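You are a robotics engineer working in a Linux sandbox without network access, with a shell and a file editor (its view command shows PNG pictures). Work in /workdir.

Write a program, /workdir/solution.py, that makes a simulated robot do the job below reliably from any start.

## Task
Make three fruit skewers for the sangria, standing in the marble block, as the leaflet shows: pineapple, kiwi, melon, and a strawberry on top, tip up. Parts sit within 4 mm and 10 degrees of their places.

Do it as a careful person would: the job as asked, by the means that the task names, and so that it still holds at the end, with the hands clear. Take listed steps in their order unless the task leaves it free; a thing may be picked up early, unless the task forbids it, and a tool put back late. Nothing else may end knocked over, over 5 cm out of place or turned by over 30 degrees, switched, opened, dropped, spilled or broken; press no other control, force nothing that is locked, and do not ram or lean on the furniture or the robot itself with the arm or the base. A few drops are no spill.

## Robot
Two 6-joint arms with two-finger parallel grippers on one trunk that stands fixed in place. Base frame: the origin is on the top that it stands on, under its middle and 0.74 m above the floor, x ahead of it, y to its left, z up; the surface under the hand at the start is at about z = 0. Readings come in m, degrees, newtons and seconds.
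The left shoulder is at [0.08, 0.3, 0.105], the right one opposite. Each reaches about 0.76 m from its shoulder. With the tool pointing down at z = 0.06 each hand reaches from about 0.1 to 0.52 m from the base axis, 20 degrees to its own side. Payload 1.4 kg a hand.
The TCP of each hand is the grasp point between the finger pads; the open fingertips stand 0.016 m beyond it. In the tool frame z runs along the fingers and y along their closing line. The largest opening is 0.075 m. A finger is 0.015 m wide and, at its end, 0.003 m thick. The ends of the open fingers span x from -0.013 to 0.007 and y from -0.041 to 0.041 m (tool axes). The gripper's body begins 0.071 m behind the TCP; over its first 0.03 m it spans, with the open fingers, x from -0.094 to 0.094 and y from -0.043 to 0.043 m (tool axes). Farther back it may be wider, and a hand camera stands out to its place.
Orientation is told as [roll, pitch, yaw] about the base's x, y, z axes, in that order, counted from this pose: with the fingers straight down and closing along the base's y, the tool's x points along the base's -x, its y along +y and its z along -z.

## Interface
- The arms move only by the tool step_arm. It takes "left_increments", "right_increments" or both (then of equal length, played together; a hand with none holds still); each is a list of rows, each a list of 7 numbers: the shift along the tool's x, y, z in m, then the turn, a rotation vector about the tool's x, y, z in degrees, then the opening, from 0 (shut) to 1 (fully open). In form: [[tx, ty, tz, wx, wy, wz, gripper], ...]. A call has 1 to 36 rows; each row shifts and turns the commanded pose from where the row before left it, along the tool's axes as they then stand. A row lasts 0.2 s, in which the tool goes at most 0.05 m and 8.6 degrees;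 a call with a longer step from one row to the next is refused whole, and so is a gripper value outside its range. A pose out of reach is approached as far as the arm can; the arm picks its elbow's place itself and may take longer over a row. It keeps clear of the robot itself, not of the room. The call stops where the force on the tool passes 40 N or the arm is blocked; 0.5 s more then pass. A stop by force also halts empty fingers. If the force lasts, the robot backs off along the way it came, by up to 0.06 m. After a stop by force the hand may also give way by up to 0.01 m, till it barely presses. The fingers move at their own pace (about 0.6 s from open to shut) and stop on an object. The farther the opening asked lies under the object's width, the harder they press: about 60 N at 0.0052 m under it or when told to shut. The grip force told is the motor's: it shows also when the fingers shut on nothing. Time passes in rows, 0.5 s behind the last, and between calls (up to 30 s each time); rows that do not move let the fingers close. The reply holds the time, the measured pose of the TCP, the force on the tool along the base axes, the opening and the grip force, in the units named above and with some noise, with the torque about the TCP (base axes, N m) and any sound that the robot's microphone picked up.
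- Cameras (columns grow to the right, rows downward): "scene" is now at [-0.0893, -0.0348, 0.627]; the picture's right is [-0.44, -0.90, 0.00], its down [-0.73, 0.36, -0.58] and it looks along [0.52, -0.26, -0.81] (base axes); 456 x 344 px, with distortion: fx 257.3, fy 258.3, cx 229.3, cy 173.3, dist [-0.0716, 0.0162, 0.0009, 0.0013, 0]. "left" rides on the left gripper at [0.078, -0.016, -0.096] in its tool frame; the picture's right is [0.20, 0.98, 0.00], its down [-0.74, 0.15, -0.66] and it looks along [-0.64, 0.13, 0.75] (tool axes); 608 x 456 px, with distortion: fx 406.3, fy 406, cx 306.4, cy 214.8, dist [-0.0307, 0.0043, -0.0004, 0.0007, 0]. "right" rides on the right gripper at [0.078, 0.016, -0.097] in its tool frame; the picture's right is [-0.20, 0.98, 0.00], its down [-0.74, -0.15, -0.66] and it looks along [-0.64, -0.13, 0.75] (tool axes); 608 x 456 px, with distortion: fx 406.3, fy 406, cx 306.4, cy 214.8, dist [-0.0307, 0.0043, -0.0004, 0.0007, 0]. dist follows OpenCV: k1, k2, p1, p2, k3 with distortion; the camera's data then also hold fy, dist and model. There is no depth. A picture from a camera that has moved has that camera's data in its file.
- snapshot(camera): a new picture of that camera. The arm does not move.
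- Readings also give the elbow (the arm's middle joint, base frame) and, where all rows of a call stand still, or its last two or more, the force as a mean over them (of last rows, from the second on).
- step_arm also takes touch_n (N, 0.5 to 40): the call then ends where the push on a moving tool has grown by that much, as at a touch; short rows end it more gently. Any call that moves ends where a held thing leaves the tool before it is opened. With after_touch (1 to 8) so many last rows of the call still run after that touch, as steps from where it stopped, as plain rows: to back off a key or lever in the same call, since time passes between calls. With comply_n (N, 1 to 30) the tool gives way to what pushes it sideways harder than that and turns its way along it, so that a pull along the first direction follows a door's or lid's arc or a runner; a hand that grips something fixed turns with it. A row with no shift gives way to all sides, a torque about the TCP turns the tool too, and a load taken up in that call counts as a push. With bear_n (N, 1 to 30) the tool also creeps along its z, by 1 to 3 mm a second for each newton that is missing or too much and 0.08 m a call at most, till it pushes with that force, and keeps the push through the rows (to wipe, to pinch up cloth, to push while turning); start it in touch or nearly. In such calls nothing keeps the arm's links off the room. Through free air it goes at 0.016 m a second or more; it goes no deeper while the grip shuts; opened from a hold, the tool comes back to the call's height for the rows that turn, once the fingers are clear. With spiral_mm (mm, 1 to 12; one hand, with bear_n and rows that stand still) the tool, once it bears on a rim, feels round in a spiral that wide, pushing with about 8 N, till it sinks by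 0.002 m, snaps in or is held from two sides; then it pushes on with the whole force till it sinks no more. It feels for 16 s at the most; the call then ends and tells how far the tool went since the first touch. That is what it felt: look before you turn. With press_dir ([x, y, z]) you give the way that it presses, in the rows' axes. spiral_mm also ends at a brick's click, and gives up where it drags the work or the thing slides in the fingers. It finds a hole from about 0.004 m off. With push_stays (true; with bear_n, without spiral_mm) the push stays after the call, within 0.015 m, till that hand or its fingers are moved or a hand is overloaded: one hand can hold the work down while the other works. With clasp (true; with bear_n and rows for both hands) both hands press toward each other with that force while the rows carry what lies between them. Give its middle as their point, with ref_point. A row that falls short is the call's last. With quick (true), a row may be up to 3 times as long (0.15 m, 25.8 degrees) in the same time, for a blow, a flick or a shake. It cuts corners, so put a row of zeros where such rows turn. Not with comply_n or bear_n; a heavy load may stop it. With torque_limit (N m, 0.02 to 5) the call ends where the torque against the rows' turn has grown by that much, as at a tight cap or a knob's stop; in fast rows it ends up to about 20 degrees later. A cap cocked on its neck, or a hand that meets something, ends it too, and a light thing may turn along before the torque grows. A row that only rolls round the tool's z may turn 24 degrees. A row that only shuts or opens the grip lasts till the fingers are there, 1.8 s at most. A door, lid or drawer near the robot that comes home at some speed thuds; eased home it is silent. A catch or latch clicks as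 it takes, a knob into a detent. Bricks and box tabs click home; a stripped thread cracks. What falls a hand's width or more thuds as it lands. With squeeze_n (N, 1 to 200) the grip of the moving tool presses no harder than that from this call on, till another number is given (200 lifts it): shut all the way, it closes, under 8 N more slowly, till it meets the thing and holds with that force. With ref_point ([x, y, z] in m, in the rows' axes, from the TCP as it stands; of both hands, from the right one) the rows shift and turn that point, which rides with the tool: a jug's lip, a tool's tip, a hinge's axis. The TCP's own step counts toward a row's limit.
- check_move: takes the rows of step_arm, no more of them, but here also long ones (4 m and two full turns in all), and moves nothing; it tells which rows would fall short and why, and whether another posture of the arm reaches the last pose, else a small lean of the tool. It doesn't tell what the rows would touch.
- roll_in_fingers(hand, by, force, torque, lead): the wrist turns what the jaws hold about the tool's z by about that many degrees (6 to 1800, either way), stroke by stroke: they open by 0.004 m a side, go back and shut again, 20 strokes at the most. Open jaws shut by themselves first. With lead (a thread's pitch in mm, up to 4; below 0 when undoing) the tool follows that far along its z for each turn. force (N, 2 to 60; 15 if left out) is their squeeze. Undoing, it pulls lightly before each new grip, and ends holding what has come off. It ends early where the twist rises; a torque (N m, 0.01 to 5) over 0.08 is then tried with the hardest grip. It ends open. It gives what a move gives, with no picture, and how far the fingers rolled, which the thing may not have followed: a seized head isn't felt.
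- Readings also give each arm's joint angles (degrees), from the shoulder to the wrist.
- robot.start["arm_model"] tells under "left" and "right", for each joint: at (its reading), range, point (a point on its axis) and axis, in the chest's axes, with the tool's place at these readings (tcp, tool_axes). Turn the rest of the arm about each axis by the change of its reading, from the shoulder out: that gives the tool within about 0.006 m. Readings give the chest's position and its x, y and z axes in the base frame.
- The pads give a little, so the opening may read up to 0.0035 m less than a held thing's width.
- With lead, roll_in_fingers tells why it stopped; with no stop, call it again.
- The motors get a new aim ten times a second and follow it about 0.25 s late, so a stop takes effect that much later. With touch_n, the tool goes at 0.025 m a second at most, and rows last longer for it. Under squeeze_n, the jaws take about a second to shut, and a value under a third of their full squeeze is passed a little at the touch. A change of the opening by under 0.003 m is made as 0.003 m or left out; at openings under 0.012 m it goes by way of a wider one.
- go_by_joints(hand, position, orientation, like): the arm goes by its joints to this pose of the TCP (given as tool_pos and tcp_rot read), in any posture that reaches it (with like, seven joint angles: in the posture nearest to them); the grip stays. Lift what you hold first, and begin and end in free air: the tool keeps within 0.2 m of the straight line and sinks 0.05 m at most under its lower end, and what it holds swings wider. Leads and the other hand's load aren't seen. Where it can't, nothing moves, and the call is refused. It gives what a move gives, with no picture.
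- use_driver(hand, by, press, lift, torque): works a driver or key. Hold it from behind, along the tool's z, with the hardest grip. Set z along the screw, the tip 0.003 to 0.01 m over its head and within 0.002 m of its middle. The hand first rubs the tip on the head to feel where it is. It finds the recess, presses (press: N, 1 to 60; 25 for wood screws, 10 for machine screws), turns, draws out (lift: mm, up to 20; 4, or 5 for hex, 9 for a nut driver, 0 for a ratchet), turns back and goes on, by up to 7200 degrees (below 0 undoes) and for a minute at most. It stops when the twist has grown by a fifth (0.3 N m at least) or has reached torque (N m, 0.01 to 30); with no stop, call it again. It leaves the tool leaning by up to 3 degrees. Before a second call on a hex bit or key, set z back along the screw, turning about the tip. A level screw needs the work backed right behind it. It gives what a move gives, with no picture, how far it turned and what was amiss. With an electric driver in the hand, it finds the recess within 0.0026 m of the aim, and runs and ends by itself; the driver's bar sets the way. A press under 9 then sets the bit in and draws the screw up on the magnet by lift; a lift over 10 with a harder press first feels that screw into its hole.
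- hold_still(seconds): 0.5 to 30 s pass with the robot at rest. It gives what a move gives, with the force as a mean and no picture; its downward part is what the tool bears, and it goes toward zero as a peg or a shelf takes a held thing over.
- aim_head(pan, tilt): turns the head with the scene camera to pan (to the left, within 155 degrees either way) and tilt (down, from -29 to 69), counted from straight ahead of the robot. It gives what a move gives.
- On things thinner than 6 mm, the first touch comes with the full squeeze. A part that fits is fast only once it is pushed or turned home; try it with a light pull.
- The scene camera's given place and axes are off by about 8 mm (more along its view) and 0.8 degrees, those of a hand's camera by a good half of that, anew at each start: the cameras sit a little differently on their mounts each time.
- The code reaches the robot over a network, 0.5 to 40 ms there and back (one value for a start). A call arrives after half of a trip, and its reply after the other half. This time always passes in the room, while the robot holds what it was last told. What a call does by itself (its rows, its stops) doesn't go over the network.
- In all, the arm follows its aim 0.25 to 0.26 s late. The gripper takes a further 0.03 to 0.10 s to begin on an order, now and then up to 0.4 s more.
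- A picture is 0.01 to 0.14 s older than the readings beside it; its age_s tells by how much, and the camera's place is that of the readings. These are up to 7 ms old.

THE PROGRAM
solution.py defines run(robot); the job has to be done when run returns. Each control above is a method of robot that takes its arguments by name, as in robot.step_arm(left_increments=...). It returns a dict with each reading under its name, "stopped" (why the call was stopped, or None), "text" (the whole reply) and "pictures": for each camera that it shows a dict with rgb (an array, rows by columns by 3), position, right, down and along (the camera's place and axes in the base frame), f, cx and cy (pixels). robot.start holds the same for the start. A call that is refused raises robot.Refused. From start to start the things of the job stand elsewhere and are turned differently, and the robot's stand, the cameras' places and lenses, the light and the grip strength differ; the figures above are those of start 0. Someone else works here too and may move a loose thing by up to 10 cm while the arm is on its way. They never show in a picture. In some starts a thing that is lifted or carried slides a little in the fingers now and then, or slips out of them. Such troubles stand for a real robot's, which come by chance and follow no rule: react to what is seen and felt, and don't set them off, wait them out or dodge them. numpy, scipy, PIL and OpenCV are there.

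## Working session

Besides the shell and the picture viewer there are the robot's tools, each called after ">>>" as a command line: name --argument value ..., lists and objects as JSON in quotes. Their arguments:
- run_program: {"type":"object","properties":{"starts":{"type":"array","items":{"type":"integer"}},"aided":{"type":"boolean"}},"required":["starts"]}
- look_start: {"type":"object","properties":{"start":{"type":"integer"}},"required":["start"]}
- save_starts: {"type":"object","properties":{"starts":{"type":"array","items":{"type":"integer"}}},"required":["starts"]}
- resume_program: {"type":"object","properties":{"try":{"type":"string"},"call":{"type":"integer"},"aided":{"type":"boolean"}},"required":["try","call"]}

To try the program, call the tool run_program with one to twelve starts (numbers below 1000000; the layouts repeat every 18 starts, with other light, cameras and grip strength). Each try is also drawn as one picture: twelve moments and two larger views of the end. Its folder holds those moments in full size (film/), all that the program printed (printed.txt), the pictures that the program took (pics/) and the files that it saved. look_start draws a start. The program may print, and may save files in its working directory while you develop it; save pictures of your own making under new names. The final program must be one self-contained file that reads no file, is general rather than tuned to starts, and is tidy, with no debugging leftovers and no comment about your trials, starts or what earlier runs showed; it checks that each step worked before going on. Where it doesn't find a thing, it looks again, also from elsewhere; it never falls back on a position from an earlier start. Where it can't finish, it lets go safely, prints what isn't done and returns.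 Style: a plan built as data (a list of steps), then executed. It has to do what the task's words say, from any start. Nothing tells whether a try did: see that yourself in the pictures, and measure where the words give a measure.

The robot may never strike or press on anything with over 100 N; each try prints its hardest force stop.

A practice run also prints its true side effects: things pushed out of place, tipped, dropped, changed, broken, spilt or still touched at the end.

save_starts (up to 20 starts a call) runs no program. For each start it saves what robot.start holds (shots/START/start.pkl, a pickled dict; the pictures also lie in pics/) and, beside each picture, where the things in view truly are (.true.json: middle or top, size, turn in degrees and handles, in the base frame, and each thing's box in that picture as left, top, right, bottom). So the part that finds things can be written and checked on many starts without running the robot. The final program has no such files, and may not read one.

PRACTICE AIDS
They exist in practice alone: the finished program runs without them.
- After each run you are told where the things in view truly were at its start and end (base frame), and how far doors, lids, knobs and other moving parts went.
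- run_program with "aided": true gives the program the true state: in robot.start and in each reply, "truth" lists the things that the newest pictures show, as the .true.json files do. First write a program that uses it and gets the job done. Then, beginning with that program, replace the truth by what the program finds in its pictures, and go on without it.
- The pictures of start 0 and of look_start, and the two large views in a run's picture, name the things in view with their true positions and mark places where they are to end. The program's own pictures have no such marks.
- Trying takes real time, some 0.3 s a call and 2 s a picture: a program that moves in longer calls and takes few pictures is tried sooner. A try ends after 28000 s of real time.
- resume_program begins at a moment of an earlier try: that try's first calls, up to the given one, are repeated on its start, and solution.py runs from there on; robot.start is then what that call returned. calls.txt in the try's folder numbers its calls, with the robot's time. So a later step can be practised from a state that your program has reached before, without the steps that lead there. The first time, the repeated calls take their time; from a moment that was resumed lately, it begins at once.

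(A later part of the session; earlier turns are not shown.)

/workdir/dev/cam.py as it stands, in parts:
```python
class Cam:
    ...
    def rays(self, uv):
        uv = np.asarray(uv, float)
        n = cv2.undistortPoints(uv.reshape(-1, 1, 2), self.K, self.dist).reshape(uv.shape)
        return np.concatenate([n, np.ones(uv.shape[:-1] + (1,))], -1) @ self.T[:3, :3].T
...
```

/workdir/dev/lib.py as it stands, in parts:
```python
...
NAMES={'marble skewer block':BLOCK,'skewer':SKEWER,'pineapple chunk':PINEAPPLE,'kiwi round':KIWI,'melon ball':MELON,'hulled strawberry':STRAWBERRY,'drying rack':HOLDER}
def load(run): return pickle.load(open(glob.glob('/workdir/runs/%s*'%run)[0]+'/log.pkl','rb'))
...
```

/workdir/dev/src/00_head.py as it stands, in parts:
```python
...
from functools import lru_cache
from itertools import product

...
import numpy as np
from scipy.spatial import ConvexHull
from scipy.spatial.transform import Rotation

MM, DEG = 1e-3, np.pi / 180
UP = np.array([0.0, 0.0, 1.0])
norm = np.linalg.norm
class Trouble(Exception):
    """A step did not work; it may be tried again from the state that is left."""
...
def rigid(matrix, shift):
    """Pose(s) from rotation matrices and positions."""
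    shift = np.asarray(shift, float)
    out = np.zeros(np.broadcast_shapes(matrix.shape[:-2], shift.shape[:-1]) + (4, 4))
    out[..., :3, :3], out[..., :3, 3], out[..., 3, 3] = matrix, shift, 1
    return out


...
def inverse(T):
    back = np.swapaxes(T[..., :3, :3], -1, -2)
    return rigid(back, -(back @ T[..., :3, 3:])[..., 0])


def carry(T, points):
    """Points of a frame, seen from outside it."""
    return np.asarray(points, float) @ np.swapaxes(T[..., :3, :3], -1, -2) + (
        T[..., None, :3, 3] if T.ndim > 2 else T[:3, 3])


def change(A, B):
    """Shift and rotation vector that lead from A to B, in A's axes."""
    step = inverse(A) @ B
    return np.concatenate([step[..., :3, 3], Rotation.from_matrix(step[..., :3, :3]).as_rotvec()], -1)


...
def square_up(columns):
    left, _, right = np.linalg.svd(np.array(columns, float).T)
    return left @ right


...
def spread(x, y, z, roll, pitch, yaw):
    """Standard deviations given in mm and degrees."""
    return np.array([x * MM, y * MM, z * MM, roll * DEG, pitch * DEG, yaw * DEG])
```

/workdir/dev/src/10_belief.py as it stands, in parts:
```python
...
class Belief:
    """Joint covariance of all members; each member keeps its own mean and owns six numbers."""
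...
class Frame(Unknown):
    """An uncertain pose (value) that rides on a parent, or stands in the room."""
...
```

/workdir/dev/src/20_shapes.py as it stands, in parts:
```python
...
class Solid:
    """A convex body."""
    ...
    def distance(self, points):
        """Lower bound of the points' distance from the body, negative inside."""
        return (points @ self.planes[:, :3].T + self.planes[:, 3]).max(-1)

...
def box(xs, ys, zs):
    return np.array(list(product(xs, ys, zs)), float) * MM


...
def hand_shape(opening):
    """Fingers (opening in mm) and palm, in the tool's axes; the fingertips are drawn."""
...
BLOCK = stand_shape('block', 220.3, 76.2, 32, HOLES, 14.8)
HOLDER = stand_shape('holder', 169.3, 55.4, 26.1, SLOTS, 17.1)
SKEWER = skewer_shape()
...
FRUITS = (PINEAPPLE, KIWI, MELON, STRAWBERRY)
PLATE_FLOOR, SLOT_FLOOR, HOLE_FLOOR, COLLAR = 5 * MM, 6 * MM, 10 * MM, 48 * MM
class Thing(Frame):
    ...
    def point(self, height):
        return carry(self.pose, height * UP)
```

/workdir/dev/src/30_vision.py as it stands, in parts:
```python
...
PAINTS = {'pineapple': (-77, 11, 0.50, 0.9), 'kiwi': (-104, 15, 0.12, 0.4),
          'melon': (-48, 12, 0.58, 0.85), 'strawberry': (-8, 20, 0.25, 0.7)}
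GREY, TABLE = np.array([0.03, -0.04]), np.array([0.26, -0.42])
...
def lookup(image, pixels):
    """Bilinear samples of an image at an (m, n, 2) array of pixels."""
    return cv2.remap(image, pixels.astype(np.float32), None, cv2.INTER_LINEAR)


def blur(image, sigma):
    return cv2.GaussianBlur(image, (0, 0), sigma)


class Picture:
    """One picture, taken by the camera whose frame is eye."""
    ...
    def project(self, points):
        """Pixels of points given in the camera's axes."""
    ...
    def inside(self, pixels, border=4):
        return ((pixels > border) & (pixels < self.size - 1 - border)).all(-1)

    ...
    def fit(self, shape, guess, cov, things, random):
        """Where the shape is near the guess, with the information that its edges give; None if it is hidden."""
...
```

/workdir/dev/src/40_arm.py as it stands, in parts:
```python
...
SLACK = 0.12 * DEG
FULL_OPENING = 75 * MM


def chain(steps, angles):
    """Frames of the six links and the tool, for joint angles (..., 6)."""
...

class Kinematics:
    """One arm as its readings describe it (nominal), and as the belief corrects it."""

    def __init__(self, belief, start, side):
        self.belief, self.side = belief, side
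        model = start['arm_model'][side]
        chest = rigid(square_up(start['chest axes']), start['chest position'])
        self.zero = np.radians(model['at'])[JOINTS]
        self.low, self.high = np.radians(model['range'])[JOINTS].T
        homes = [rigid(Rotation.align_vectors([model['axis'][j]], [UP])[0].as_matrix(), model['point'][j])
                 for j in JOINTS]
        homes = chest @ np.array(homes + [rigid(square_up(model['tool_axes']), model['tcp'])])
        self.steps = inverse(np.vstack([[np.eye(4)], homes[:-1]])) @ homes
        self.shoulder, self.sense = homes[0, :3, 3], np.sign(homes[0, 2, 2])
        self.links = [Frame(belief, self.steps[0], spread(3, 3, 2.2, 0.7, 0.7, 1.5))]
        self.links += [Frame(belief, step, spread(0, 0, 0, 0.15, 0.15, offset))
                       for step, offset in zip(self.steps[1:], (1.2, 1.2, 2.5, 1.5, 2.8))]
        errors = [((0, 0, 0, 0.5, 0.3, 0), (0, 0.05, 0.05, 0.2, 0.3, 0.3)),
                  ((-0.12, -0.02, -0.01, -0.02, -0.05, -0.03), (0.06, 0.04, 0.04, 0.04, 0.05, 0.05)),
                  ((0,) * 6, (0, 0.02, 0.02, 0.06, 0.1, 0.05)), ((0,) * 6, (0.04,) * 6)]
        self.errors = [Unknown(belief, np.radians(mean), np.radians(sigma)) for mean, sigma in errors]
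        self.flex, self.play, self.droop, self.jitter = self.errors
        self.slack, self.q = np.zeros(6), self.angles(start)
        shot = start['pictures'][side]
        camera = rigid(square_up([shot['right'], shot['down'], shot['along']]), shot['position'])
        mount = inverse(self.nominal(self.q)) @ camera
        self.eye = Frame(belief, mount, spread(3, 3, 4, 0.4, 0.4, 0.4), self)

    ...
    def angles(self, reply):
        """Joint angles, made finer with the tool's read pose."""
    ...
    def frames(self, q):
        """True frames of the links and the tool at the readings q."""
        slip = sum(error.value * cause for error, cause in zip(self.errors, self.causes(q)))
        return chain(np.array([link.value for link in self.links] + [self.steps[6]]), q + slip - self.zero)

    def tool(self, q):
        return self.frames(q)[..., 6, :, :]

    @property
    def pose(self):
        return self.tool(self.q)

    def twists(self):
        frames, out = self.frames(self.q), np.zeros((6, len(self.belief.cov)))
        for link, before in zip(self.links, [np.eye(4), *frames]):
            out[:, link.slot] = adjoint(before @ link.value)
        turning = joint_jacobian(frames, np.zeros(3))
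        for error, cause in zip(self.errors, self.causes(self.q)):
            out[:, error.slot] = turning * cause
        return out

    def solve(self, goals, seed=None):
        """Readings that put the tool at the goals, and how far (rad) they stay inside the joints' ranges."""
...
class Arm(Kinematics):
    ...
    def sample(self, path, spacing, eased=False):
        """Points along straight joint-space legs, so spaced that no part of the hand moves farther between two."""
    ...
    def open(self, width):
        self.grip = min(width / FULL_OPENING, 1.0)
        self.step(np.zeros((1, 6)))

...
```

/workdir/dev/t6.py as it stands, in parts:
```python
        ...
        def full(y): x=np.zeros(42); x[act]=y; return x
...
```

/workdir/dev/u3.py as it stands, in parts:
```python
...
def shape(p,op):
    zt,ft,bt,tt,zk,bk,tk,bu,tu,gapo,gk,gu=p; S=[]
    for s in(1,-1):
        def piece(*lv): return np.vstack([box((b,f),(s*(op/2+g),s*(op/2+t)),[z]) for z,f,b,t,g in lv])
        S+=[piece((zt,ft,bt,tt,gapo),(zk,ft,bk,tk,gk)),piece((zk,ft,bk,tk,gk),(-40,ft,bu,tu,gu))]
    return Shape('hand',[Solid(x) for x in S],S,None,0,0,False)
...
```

View /workdir/v/a.png

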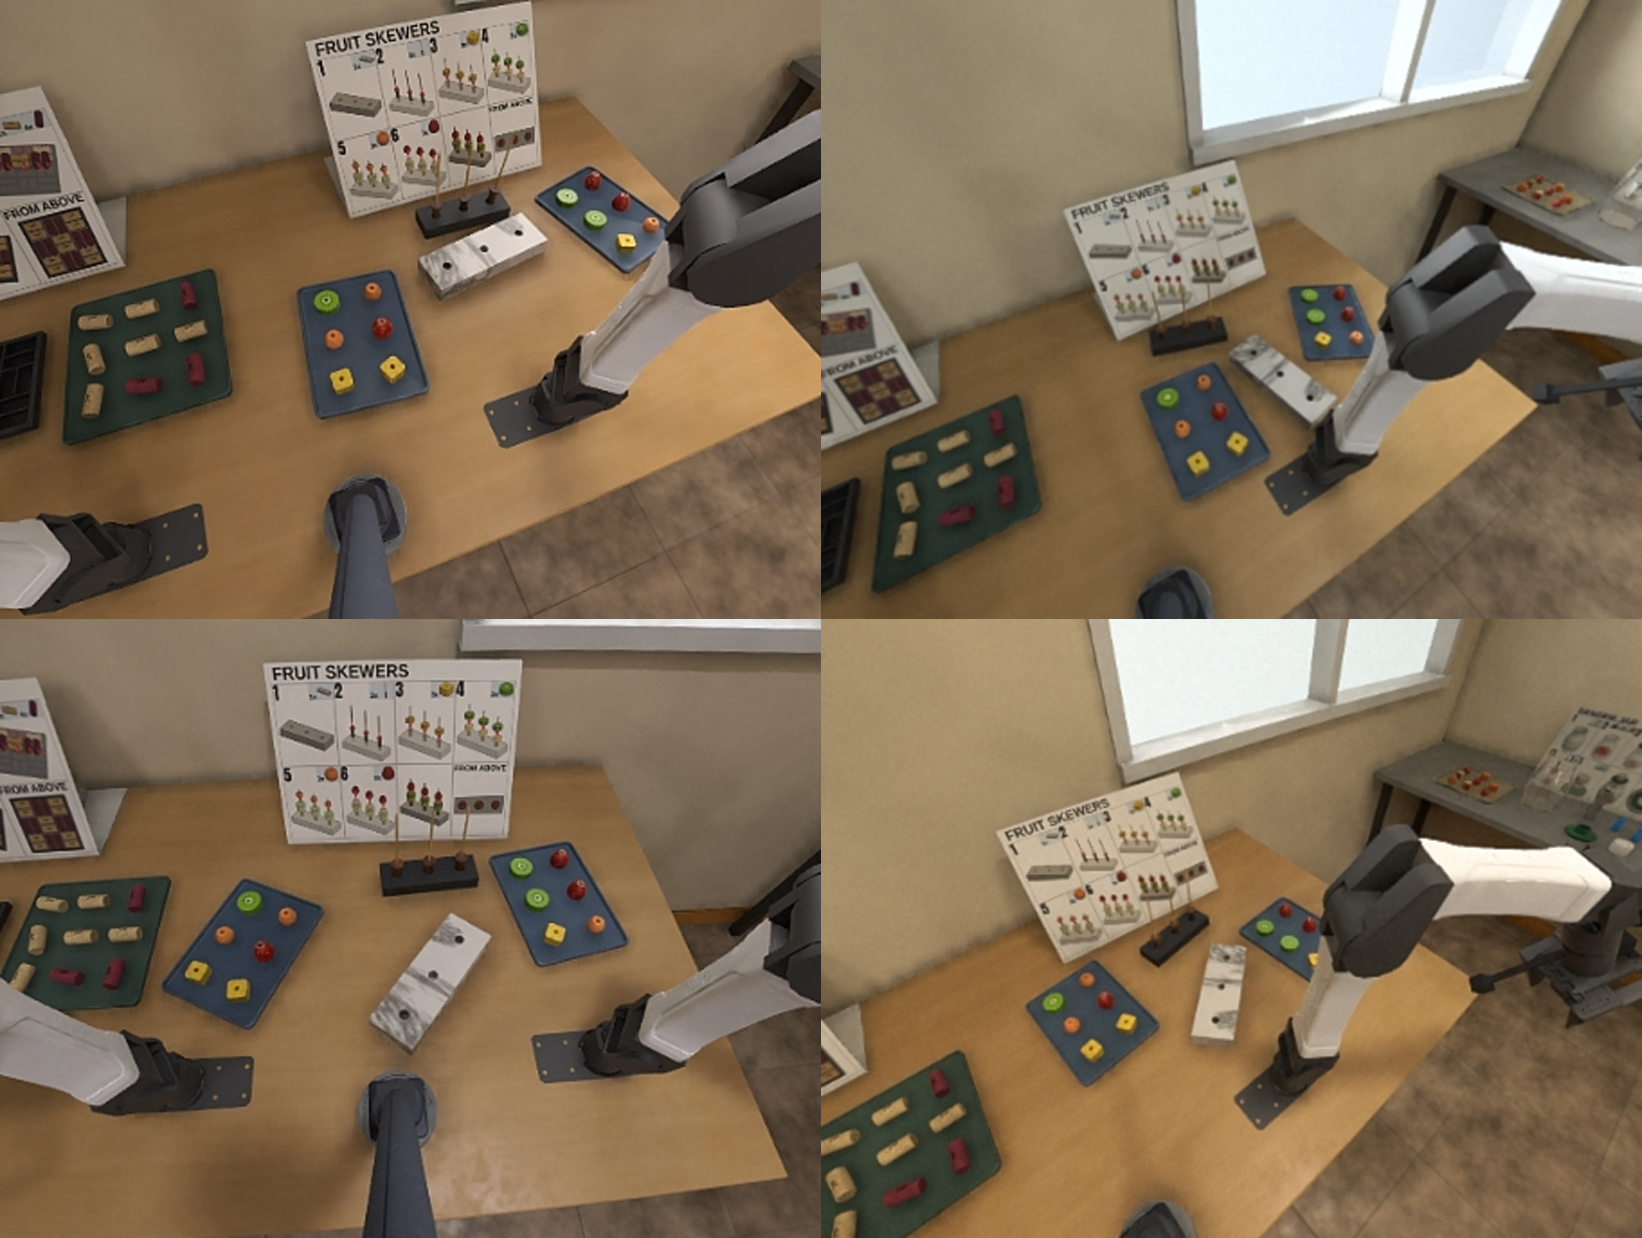

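```bash
cd /workdir; cat > dev/src/35_topview.py <<'E'


class TopView:
    """A picture laid flat on the table, for finding things of unknown place; balls hide parts of it."""

    CELL = 5 * MM

    def __init__(self, picture, height, balls=()):
        self.picture, eye = picture, picture.eye.pose
        x, y = np.meshgrid(np.arange(-0.05, 0.66, self.CELL), np.arange(-0.85, 0.85, self.CELL), indexing='ij')
        self.points = np.stack([x, y, np.full_like(x, height)], -1)
        seen = carry(inverse(eye), self.points)
        rays, self.pixels = seen / norm(seen, axis=2, keepdims=True), picture.project(seen)
        self.valid = picture.inside(self.pixels, 0) & (rays[..., 2] > 0.5)
        for *centre, radius in balls:
            centre = carry(inverse(eye), centre)
            self.valid &= rays @ centre < np.sqrt(max(centre @ centre - radius ** 2, 0))

    def layer(self, image):
        return lookup(image.astype(np.float32), self.pixels) * self.valid

    def peaks(self, score, least, apart):
        """Cells of the local maxima, best first."""
        size = 2 * int(apart / self.CELL) + 1
        cells = np.argwhere((score >= cv2.dilate(score, np.ones((size, size)))) & (score > least) & self.valid)
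        return sorted(map(tuple, cells), key=lambda cell: -score[cell])

    def fruit(self, shape):
        """(score, point) of the blobs that have the fruit's colour and size; those on a plate score higher."""
        paint = self.layer(self.picture.paint(shape.name))
        score = blur(paint, 7 * MM / self.CELL) - 1.3 * blur(paint, 24 * MM / self.CELL)
        plate = blur(self.layer(self.picture.paint('plate')), 24 * MM / self.CELL)
        return [(score[cell] + plate[cell], self.points[cell]) for cell in self.peaks(score, 0.06, 0.025)]

    def stands(self, shape):
        """(score, pose) of the colourless bars that have the block's or the holder's size and shade."""
        picture = self.picture
        wood = self.layer(norm(picture.chroma - (TABLE - GREY), axis=2) < 0.2)
        shade = self.layer(picture.light)
        shade /= np.median(shade[wood > 0.9]) if wood.max() > 0.9 else 128
        grey = ((0.36 - self.layer(norm(picture.chroma, axis=2))) / 0.16).clip(0, 1) * self.valid
        body = grey * ((shade - 0.7) / 0.25 if shape is BLOCK else (0.85 - shade) / 0.3).clip(0, 1)
        half = shape.solids[0].points.max(0)[:2]
        grid = np.stack(np.meshgrid(*[np.arange(-30, 31) * self.CELL] * 2, indexing='ij'), -1)
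        yaws, scores = np.arange(0, 180, 6) * DEG, []
        for yaw in yaws:
            beyond = (abs(grid @ pose(turn=yaw * UP)[:2, :2]) - half).max(2)
            inner, outer = (mask / mask.sum() for mask in (beyond < 0, (beyond > 0.012) & (beyond < 0.032)))
            scores.append(cv2.filter2D(body, -1, inner - 0.7 * outer) + 0.3 * cv2.filter2D(wood, -1, outer - inner))
        best, turn = np.max(scores, 0), yaws[np.argmax(scores, 0)]
        return [(best[cell], pose(self.points[cell] * (1, 1, 0), turn[cell] * UP))
                for cell in self.peaks(best, 0.3, 0.06)]
E
python3 - <<'E'
import re
p='/workdir/dev/src/30_vision.py'; s=open(p).read()
s=s.replace("""'strawberry': (-8, 20, 0.25, 0.7)}""","""'strawberry': (-8, 20, 0.25, 0.7), 'plate': (130, 25, 0.1, 0.25)}""")
open(p,'w').write(s)
p='/workdir/dev/src/40_arm.py'; s=open(p).read()
s=s.replace('''class Kinematics:
''','''def link_centres(frames):
    """Centres of the balls that stand for an arm's links, from the shoulder to the wrist."""
    joints, share = frames[..., :3, 3], np.linspace(0, 1, 8)[:, None]
    links = [joints[..., k:k + 1, :] * (1 - share) + joints[..., k + 1:k + 2, :] * share for k in (1, 2)]
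    return np.concatenate(links + [joints[..., 4:6, :]], -2)


class Kinematics:
''')
s=s.replace('''FULL_OPENING = 75 * MM
''','''FULL_OPENING = 75 * MM
LINK_RADIUS = 0.04
PARKED = np.radians([-128, 22, 57, 72, 90, 0])
''')
s=s.replace('''        self.links = [Frame(belief, self.steps[0]''','''        column = [(0, 0, z, 0.05) for z in (0.02, 0.06)] + [(0, y, -0.04, 0.06) for y in (-0.08, -0.045, 0.045, 0.08)]
        self.base = np.array(column) + (*self.shoulder[:2], 0, 0)
        self.links = [Frame(belief, self.steps[0]''')
s=s.replace('''    def twists(self):
        frames, out''','''    @property
    def balls(self):
        return np.vstack([self.base, np.pad(link_centres(self.frames(self.q)), ((0, 0), (0, 1)), constant_values=LINK_RADIUS)])

    def twists(self):
        frames, out''')
open(p,'w').write(s)
p='/workdir/dev/src/20_shapes.py'; s=open(p).read()
s=s.replace('''        return carry(self.pose, height * UP)
''','''        return carry(self.pose, height * UP)

    @property
    def balls(self):
        return np.c_[carry(self.pose, self.shape.balls[:, :3]), self.shape.balls[:, 3]]
''')
open(p,'w').write(s)
p='/workdir/dev/src/00_head.py'; s=open(p).read()
s=s.replace('''from scipy.spatial import ConvexHull
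''','''from scipy.optimize import linear_sum_assignment
from scipy.sparse.csgraph import dijkstra
from scipy.spatial import ConvexHull
from scipy.spatial.distance import cdist
''').replace("from itertools import product","from itertools import cycle, product")
open(p,'w').write(s)
E
cat > dev/src/50_space.py <<'E'


# ---------------------------------------------------------------- clearances and routes

HAND_BACK = [Solid(box((-80, 35), (-36, 36), (-101, -150))), Solid(box((-115, 35), (-36, 36), (-135, -200))),
             Solid(box((-10, 80), (-16, 16), (-104, -122)))]
CAMERA = box((-19, 19), (-17, 17), (-30, 3))
POLE = np.array([(0, 0, z, 0.045) for z in np.arange(0, 0.62, 0.035)])
LEAFLET_LEAN = 28 * DEG


class Space:
    """The room for one arm, with its fingers at an opening and the balls of a load (tool axes) between them.

    Clearances have three columns: from things, from the table, and of the hand's camera from its own arm.
    """

    def __init__(self, arm, obstacles, wall, opening, load=np.zeros((0, 4))):
        self.arm, self.obstacles, self.wall, self.load = arm, obstacles, wall, load
        self.solids = hand_shape(round(opening / MM)).solids + HAND_BACK + [Solid(carry(arm.eye.value, CAMERA))]
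        self.corners = np.vstack([solid.points for solid in self.solids])
        self.margin = np.array([0.018, 0.04, 0.004] if arm.calibrated else [0.035, 0.06, 0.004])

    def clearance(self, q):
        frames, balls = self.arm.frames(q), np.vstack([self.obstacles, self.arm.base])
        tool, links = frames[:, 6], link_centres(frames)
        local = carry(inverse(tool), balls[:, :3])
        close = norm(local - (-0.02, 0, -0.08), axis=2) < 0.22
        points, gaps = local[close], np.full(close.shape, 0.2)
        gaps[close] = np.min([solid.distance(points) for solid in self.solids]
                             + [(cdist(points, self.load[:, :3]) - self.load[:, 3]).min(1, initial=0.2)], 0)
        link_gaps = cdist(links.reshape(-1, 3), self.obstacles[:, :3]) - self.obstacles[:, 3] - LINK_RADIUS
        outer = np.concatenate([carry(tool, self.corners), carry(tool, self.load[:, :3]) - self.load[:, 3:] * UP], 1)
        wall_gaps = (self.wall - outer[..., 0]) * np.cos(LEAFLET_LEAN) + outer[..., 2] * np.sin(LEAFLET_LEAN)
        things = np.min([(gaps - balls[:, 3]).min(1), link_gaps.reshape(len(q), -1).min(1), wall_gaps.min(1)], 0)
        camera = carry(tool, carry(self.arm.eye.value, [(0, 0, -0.013)]))
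        return np.c_[things, outer[..., 2].min(1) - PLATE_FLOOR, norm(links[:, :8] - camera, axis=2).min(1) - 0.08]

    def rate(self, poses, least):
        """Readings for each row of tool poses and its cost: infinite if it is out of reach or less clear than least."""
        q, room = self.arm.solve(poses)
        room, clear = room.min(1), np.full((len(q), 3), -1.0)
        reached = room > 2 * DEG
        if reached.any():
            clear[reached] = self.clearance(q[reached].reshape(-1, 6)).reshape(reached.sum(), -1, 3).min(1)
        cost = (1 - room / (14 * DEG)).clip(0) ** 2 + ((1 - clear[:, ::2] / (0.03, 0.02)).clip(0) ** 2) @ (3, 1)
        cost += 0.5 * (q[:, -1, 4] - np.pi / 2) ** 2 + 0.3 * q[:, -1, 5] ** 2
        return q, np.where((clear > (least, MM, 0)).all(1), cost, np.inf)

    def route(self, goal, random):
        """Corners of a short path to the goal that keeps the margin, or near its ends as much as they allow."""
        arm, ends = self.arm, np.array([self.arm.q, goal])
        end_poses, end_gaps = arm.tool(ends), self.clearance(ends) - 1.5 * MM

        def free(q):
            apart = np.stack([norm(change(end, arm.tool(q)) * (1, 1, 1, 0.1, 0.1, 0.1), axis=1) for end in end_poses], 1)
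            needed = (end_gaps + apart[..., None] * (0.2, 0.4, 0.2)).min(1)
            return (self.clearance(q) >= np.minimum(needed, self.margin)).all(1)

        nodes = ends
        for count in (0, 200, 400, 800):
            if count:
                along = random.uniform(-1, 2, (count, 1)).clip(0, 1)
                stray = random.normal((0, -0.8, 0, -0.4, 0, 0), (0.5, 0.6, 0.7, 0.7, 0.3, 0.4), (count, 6))
                nodes = ends[0] + along * (goal - ends[0]) + stray * np.exp(random.uniform(-3, -0.3, (count, 1)))
                nodes = nodes.clip(arm.low + 3 * DEG, arm.high - 3 * DEG)
                nodes = np.vstack([ends, nodes[free(nodes)]])
            lengths, passed = squareform(pdist(nodes * (1, 1.3, 1, 0.7, 0.5, 0.4))) + 0.2, set()
            for _ in range(1 + count // 2):
                total, after = dijkstra(lengths, indices=1, return_predecessors=True)
                if np.isinf(total[0]):
                    break
                path = [0]
                while path[-1] != 1:
                    path.append(after[path[-1]])
                for a, b in set(zip(path, path[1:])) - passed:
                    if not free(arm.sample(nodes[[a, b]], 0.008)[0]).all():
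                        lengths[a, b] = lengths[b, a] = np.inf
                        break
                    passed.add((a, b))
                else:
                    return nodes[path[1:]]
        raise Trouble(f'no free way for the {arm.side} arm')
E
sed -i 's/from scipy.spatial.distance import cdist/from scipy.spatial.distance import cdist, pdist, squareform/' dev/src/00_head.py
cat > dev/u5.py <<'E'
exec(open('/workdir/dev/lib.py').read())
E_=namedtuple('E','pose'); rng=np.random.default_rng(0)
for r in sorted(glob.glob('/workdir/runs/011*')):
    L=pickle.load(open(r+'/log.pkl','rb')); o=L[-1][2]; d=o['pictures']['scene']; j=o['truth']; bel=Belief(); balls=[POLE]
    for s in('left','right'):
        a=Kinematics(bel,L[0][2],s); a.passed(a.angles(o)); balls.append(a.balls)
    balls=np.vstack(balls)
    pic=Picture(d,E_(rigid(square_up([d['right'],d['down'],d['along']]),d['position']))); t0=time.time()
    out=r[-2:]
    for sh in(BLOCK,HOLDER):
        c=np.mean([t['centre'] for t in j if NAMES.get(t['name']) is (BLOCK if sh is BLOCK else SKEWER)],0); out+=' '+sh.name[0]+':'
        for sc,T in TopView(pic,sh.height*.7,balls).stands(sh)[:3]:
            f=pic.fit(sh,T,np.diag(spread(10,10,3,1,1,5)**2),[],rng); out+=' %.2f,%.2f/%d'%(sc,f.share if f else 0,norm((f.pose if f else T)[:2,3]-c[:2])/MM)
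    tv=TopView(pic,.02,balls); out+='\n    '
    for sh in FRUITS:
        tr=[t['centre'][:2] for t in j if NAMES.get(t['name']) is sh]
        out+=' |'+sh.name[0]+'%d '%len(tr)+' '.join('%d%s'%(sc*100,'*' if min(norm(np.array(tr)-p[:2],axis=1))<.03 else '') for sc,p in sorted(tv.fruit(sh),key=lambda x:-x[0])[:5])
    print(out,'%.1fs'%(time.time()-t0))
E
python3 dev/u5.py
```

```text
Traceback (most recent call last):
  File "/workdir/dev/u5.py", line 6, in <module>
    a=Kinematics(bel,L[0][2],s); a.passed(a.angles(o)); balls.append(a.balls)
                                          ~~~~~~~~^^^
  File "/workdir/dev/src/40_arm.py", line 82, in angles
    q = np.radians(reply[self.side + '_joint angles'])[JOINTS]
                   ~~~~~^^^^^^^^^^^^^^^^^^^^^^^^^^^^^
KeyError: 'left_joint angles'
```

```bash
cd /workdir; python3 - <<'E'
exec(open('/workdir/dev/lib.py').read())
L=load('011_start18')
for c,k,o in L[1:3]+L[-2:]: print(c,list(o))
print(L[-1][2]['text'][:600]); print(L[-2][2]['text'][:900])
L=load('008_start8'); print(list(L[4][2]))
E
sed -i "s/a.passed(a.angles(o));/a.passed(a.angles([x[2] for x in L if s+'_joint angles' in x[2]][-1]));/" dev/u5.py; python3 dev/u5.py
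```

```text
go_by_joints ['stopped', 'text', 'clock', 'left_tool_pos', 'left_tcp_rot', 'left_ft_force', 'left_ft_torque', 'left_opening', 'left_grasp_force', 'left_joint angles', 'left_elbow', 'right_tool_pos', 'right_tcp_rot', 'right_ft_force', 'right_ft_torque', 'right_opening', 'right_grasp_force', 'right_joint angles', 'right_elbow', 'chest position', 'chest axes', 'head pan, tilt', 'truth', 'pictures']
step_arm ['stopped', 'text', 'clock', 'left_tool_pos', 'left_tcp_rot', 'left_ft_force', 'left_ft_torque', 'left_opening', 'left_grasp_force', 'left_joint angles', 'left_elbow', 'right_tool_pos', 'right_tcp_rot', 'right_ft_force', 'right_ft_torque', 'right_opening', 'right_grasp_force', 'right_joint angles', 'right_elbow', "right joints allow a turn about the tool's z of", 'chest position', 'chest axes', 'head pan, tilt', 'truth', 'pictures']
step_arm ['stopped', 'text', 'clock', 'left_tool_pos', 'left_tcp_rot', 'left_ft_force', 'left_ft_torque', 'left_opening', 'left_grasp_force', 'left_joint angles', 'left_elbow', 'right_tool_pos', 'right_tcp_rot', 'right_ft_force', 'right_ft_torque', 'right_opening', 'right_grasp_force', 'right_joint angles', 'right_elbow', "left joints allow a turn about the tool's z of", 'chest position', 'chest axes', 'head pan, tilt', 'truth', 'pictures']
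snapshot ['stopped', 'text', 'taken', 'truth', 'pictures']
taken
clock: 20.5
left_tool_pos: [-0.1679, 0.6238, 0.1908]
left_tcp_rot: [0.6, -36.3, 124.7]
left_ft_force: [1.2, -0.2, 1.3]
left_ft_torque: [-0.03, -0.04, 0.0]
left_opening: 0.0749
left_grasp_force: 0.1
left_joint angles: [-124.9, 4.4, 0.0, 89.7, 49.5, 90.4, -0.2]
left_elbow: [0.0368, 0.3329, 0.368]
right_tool_pos: [-0.1676, -0.6258, 0.1892]
right_tcp_rot: [-0.1, -36.0, -125.5]
right_ft_force: [0.6, -0.1, -0.3]
right_ft_torque: [0.0, -0.03, 0.04]
right_opening: 0.0749
right_grasp_force: 0.1
right_joint angles: [-124.8, 5.0, 0.0, 89.3, 49.7, 90.5, 0.6]
right_elbow: [0.0361, -0.3351, 0.368]
left joints allow a turn about the tool's z of: [120.0, -120.0]
chest position: [-0.0001, -0.0001, 0.105]
chest axes: [[1.0, 0.0, 0.0], [0.0, 1.0, 0.0], [0.0, 0.0, 1.0]]
head pan, tilt: [-20.2, 57.1]
['stopped', 'text', 'taken', 'truth', 'pictures']
18 b: 1.14,0.99/10 0.80,0.36/240 0.79,0.39/209 h: 1.04,0.74/9 0.72,0.39/304 0.67,0.56/765
     |p3 76* 61* 8 |k3 82* 81* 29 25 20 |m3 44* |s3 90* 85* 72* 22 20 2.7s
20 b: 1.20,0.92/10 0.85,0.37/318 0.84,0.42/417 h: 1.17,0.65/9 0.59,0.33/721 0.54,0.30/188
     |p3 104* 99* 83* |k3 89* 84* 70* 64 59 |m3 73* 52* |s3 115* 100* 84* 2.8s
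21 b: 0.91,0.40/759 0.79,0.31/485 0.70,0.19/549 h: 0.77,0.33/664 0.72,0.22/492 0.70,0.31/504
     |p3 108* 107* 101* 13 12 |k3 96* 85* 60 59 58 |m3 75* 55* 32 31 |s3 113* 104* 38 38 35 2.8s
26 b: 1.26,0.93/16 0.87,0.41/296 0.85,0.36/274 h: 0.99,0.67/21 0.78,0.25/529 0.62,0.23/231
     |p3 79* 79* |k3 72* 62* 60 25 24 |m3 59* 44* |s3 81* 72* 72* 9 2.7s
29 b: 1.26,0.92/12 0.82,0.37/275 0.82,0.37/268 h: 0.92,0.66/12 0.92,0.34/865 0.65,0.25/168
     |p3 81* 77* 64* |k3 74* 64* 27 22 8 |m3 37* 35* 23* |s3 81* 80* 69* 29 7 3.1s
30 b: 0.88,0.19/777 0.67,0.28/503 0.66,0.16/610 h: 0.69,0.23/612 0.64,0.26/530 0.63,0.27/526
     |p3 82* 68* 22 19 6 |k3 89* 89 84* 60* 40 |m3 57* 49* 29 24 12 |s3 106* 94* 46 46 43 3.1s
31 b: 1.25,0.94/2 0.84,0.34/272 0.79,0.36/263 h: 0.96,0.56/3 0.65,0.37/234 0.57,0.37/216
     |p3 92* 19* |k3 90* 75* 61 8 |m3 52* |s3 94* 81* 21* 8 6 2.8s
32 b: 1.06,0.94/13 0.98,0.33/337 0.85,0.44/619 h: 0.74,0.35/446 0.69,0.48/727 0.68,0.30/516
     |p3 102* 98* 18 |k3 77* 51 46 8 7 |m3 74* 62* 32 |s3 109* 42 38 36 20 3.0s
35 b: 0.83,0.66/75 0.83,0.35/326 0.80,0.43/501 h: 1.07,0.79/6 0.76,0.42/697 0.70,0.39/299
     |p3 98* 89* 40* |k3 84* 75 59 59 45* |m3 69* 53* |s3 111* 91* 78* 3.1s
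```

```bash
cd /workdir; sed -i 's/^POLE = .*/POLE = np.array([(-0.25 * z, 0, z, 0.045) for z in np.arange(0, 0.5, 0.035)])/' dev/src/50_space.py; python3 dev/u5.py | grep -v '^  '
```

```text
18 b: 1.14,0.99/10 0.84,0.42/216 0.82,0.38/697 h: 1.15,0.53/766 0.93,0.73/9 0.83,0.40/573
20 b: 1.20,0.91/10 0.91,0.43/757 0.85,0.41/318 h: 1.17,0.66/10 0.91,0.70/672 0.69,0.39/494
21 b: 1.26,0.95/5 0.91,0.22/777 0.85,0.35/347 h: 1.16,0.74/4 0.77,0.34/667 0.72,0.33/494
26 b: 1.26,0.93/16 0.86,0.42/296 0.86,0.50/720 h: 0.99,0.65/21 0.77,0.25/530 0.66,0.30/300
29 b: 1.26,0.91/12 0.86,0.39/274 0.82,0.36/268 h: 1.00,0.57/797 0.92,0.65/12 0.76,0.34/610
30 b: 1.24,0.99/13 0.89,0.19/778 0.86,0.41/310 h: 1.11,0.84/16 0.68,0.23/622 0.64,0.29/530
31 b: 1.26,0.93/1 0.86,0.41/275 0.85,0.33/272 h: 1.00,0.41/737 0.96,0.58/3 0.67,0.45/551
32 b: 1.27,0.96/13 0.88,0.48/286 0.83,0.34/337 h: 1.09,0.64/15 0.74,0.29/447 0.70,0.51/728
35 b: 0.93,0.45/474 0.86,0.49/375 0.83,0.34/326 h: 1.00,0.79/6 0.75,0.41/696 0.69,0.43/557
```

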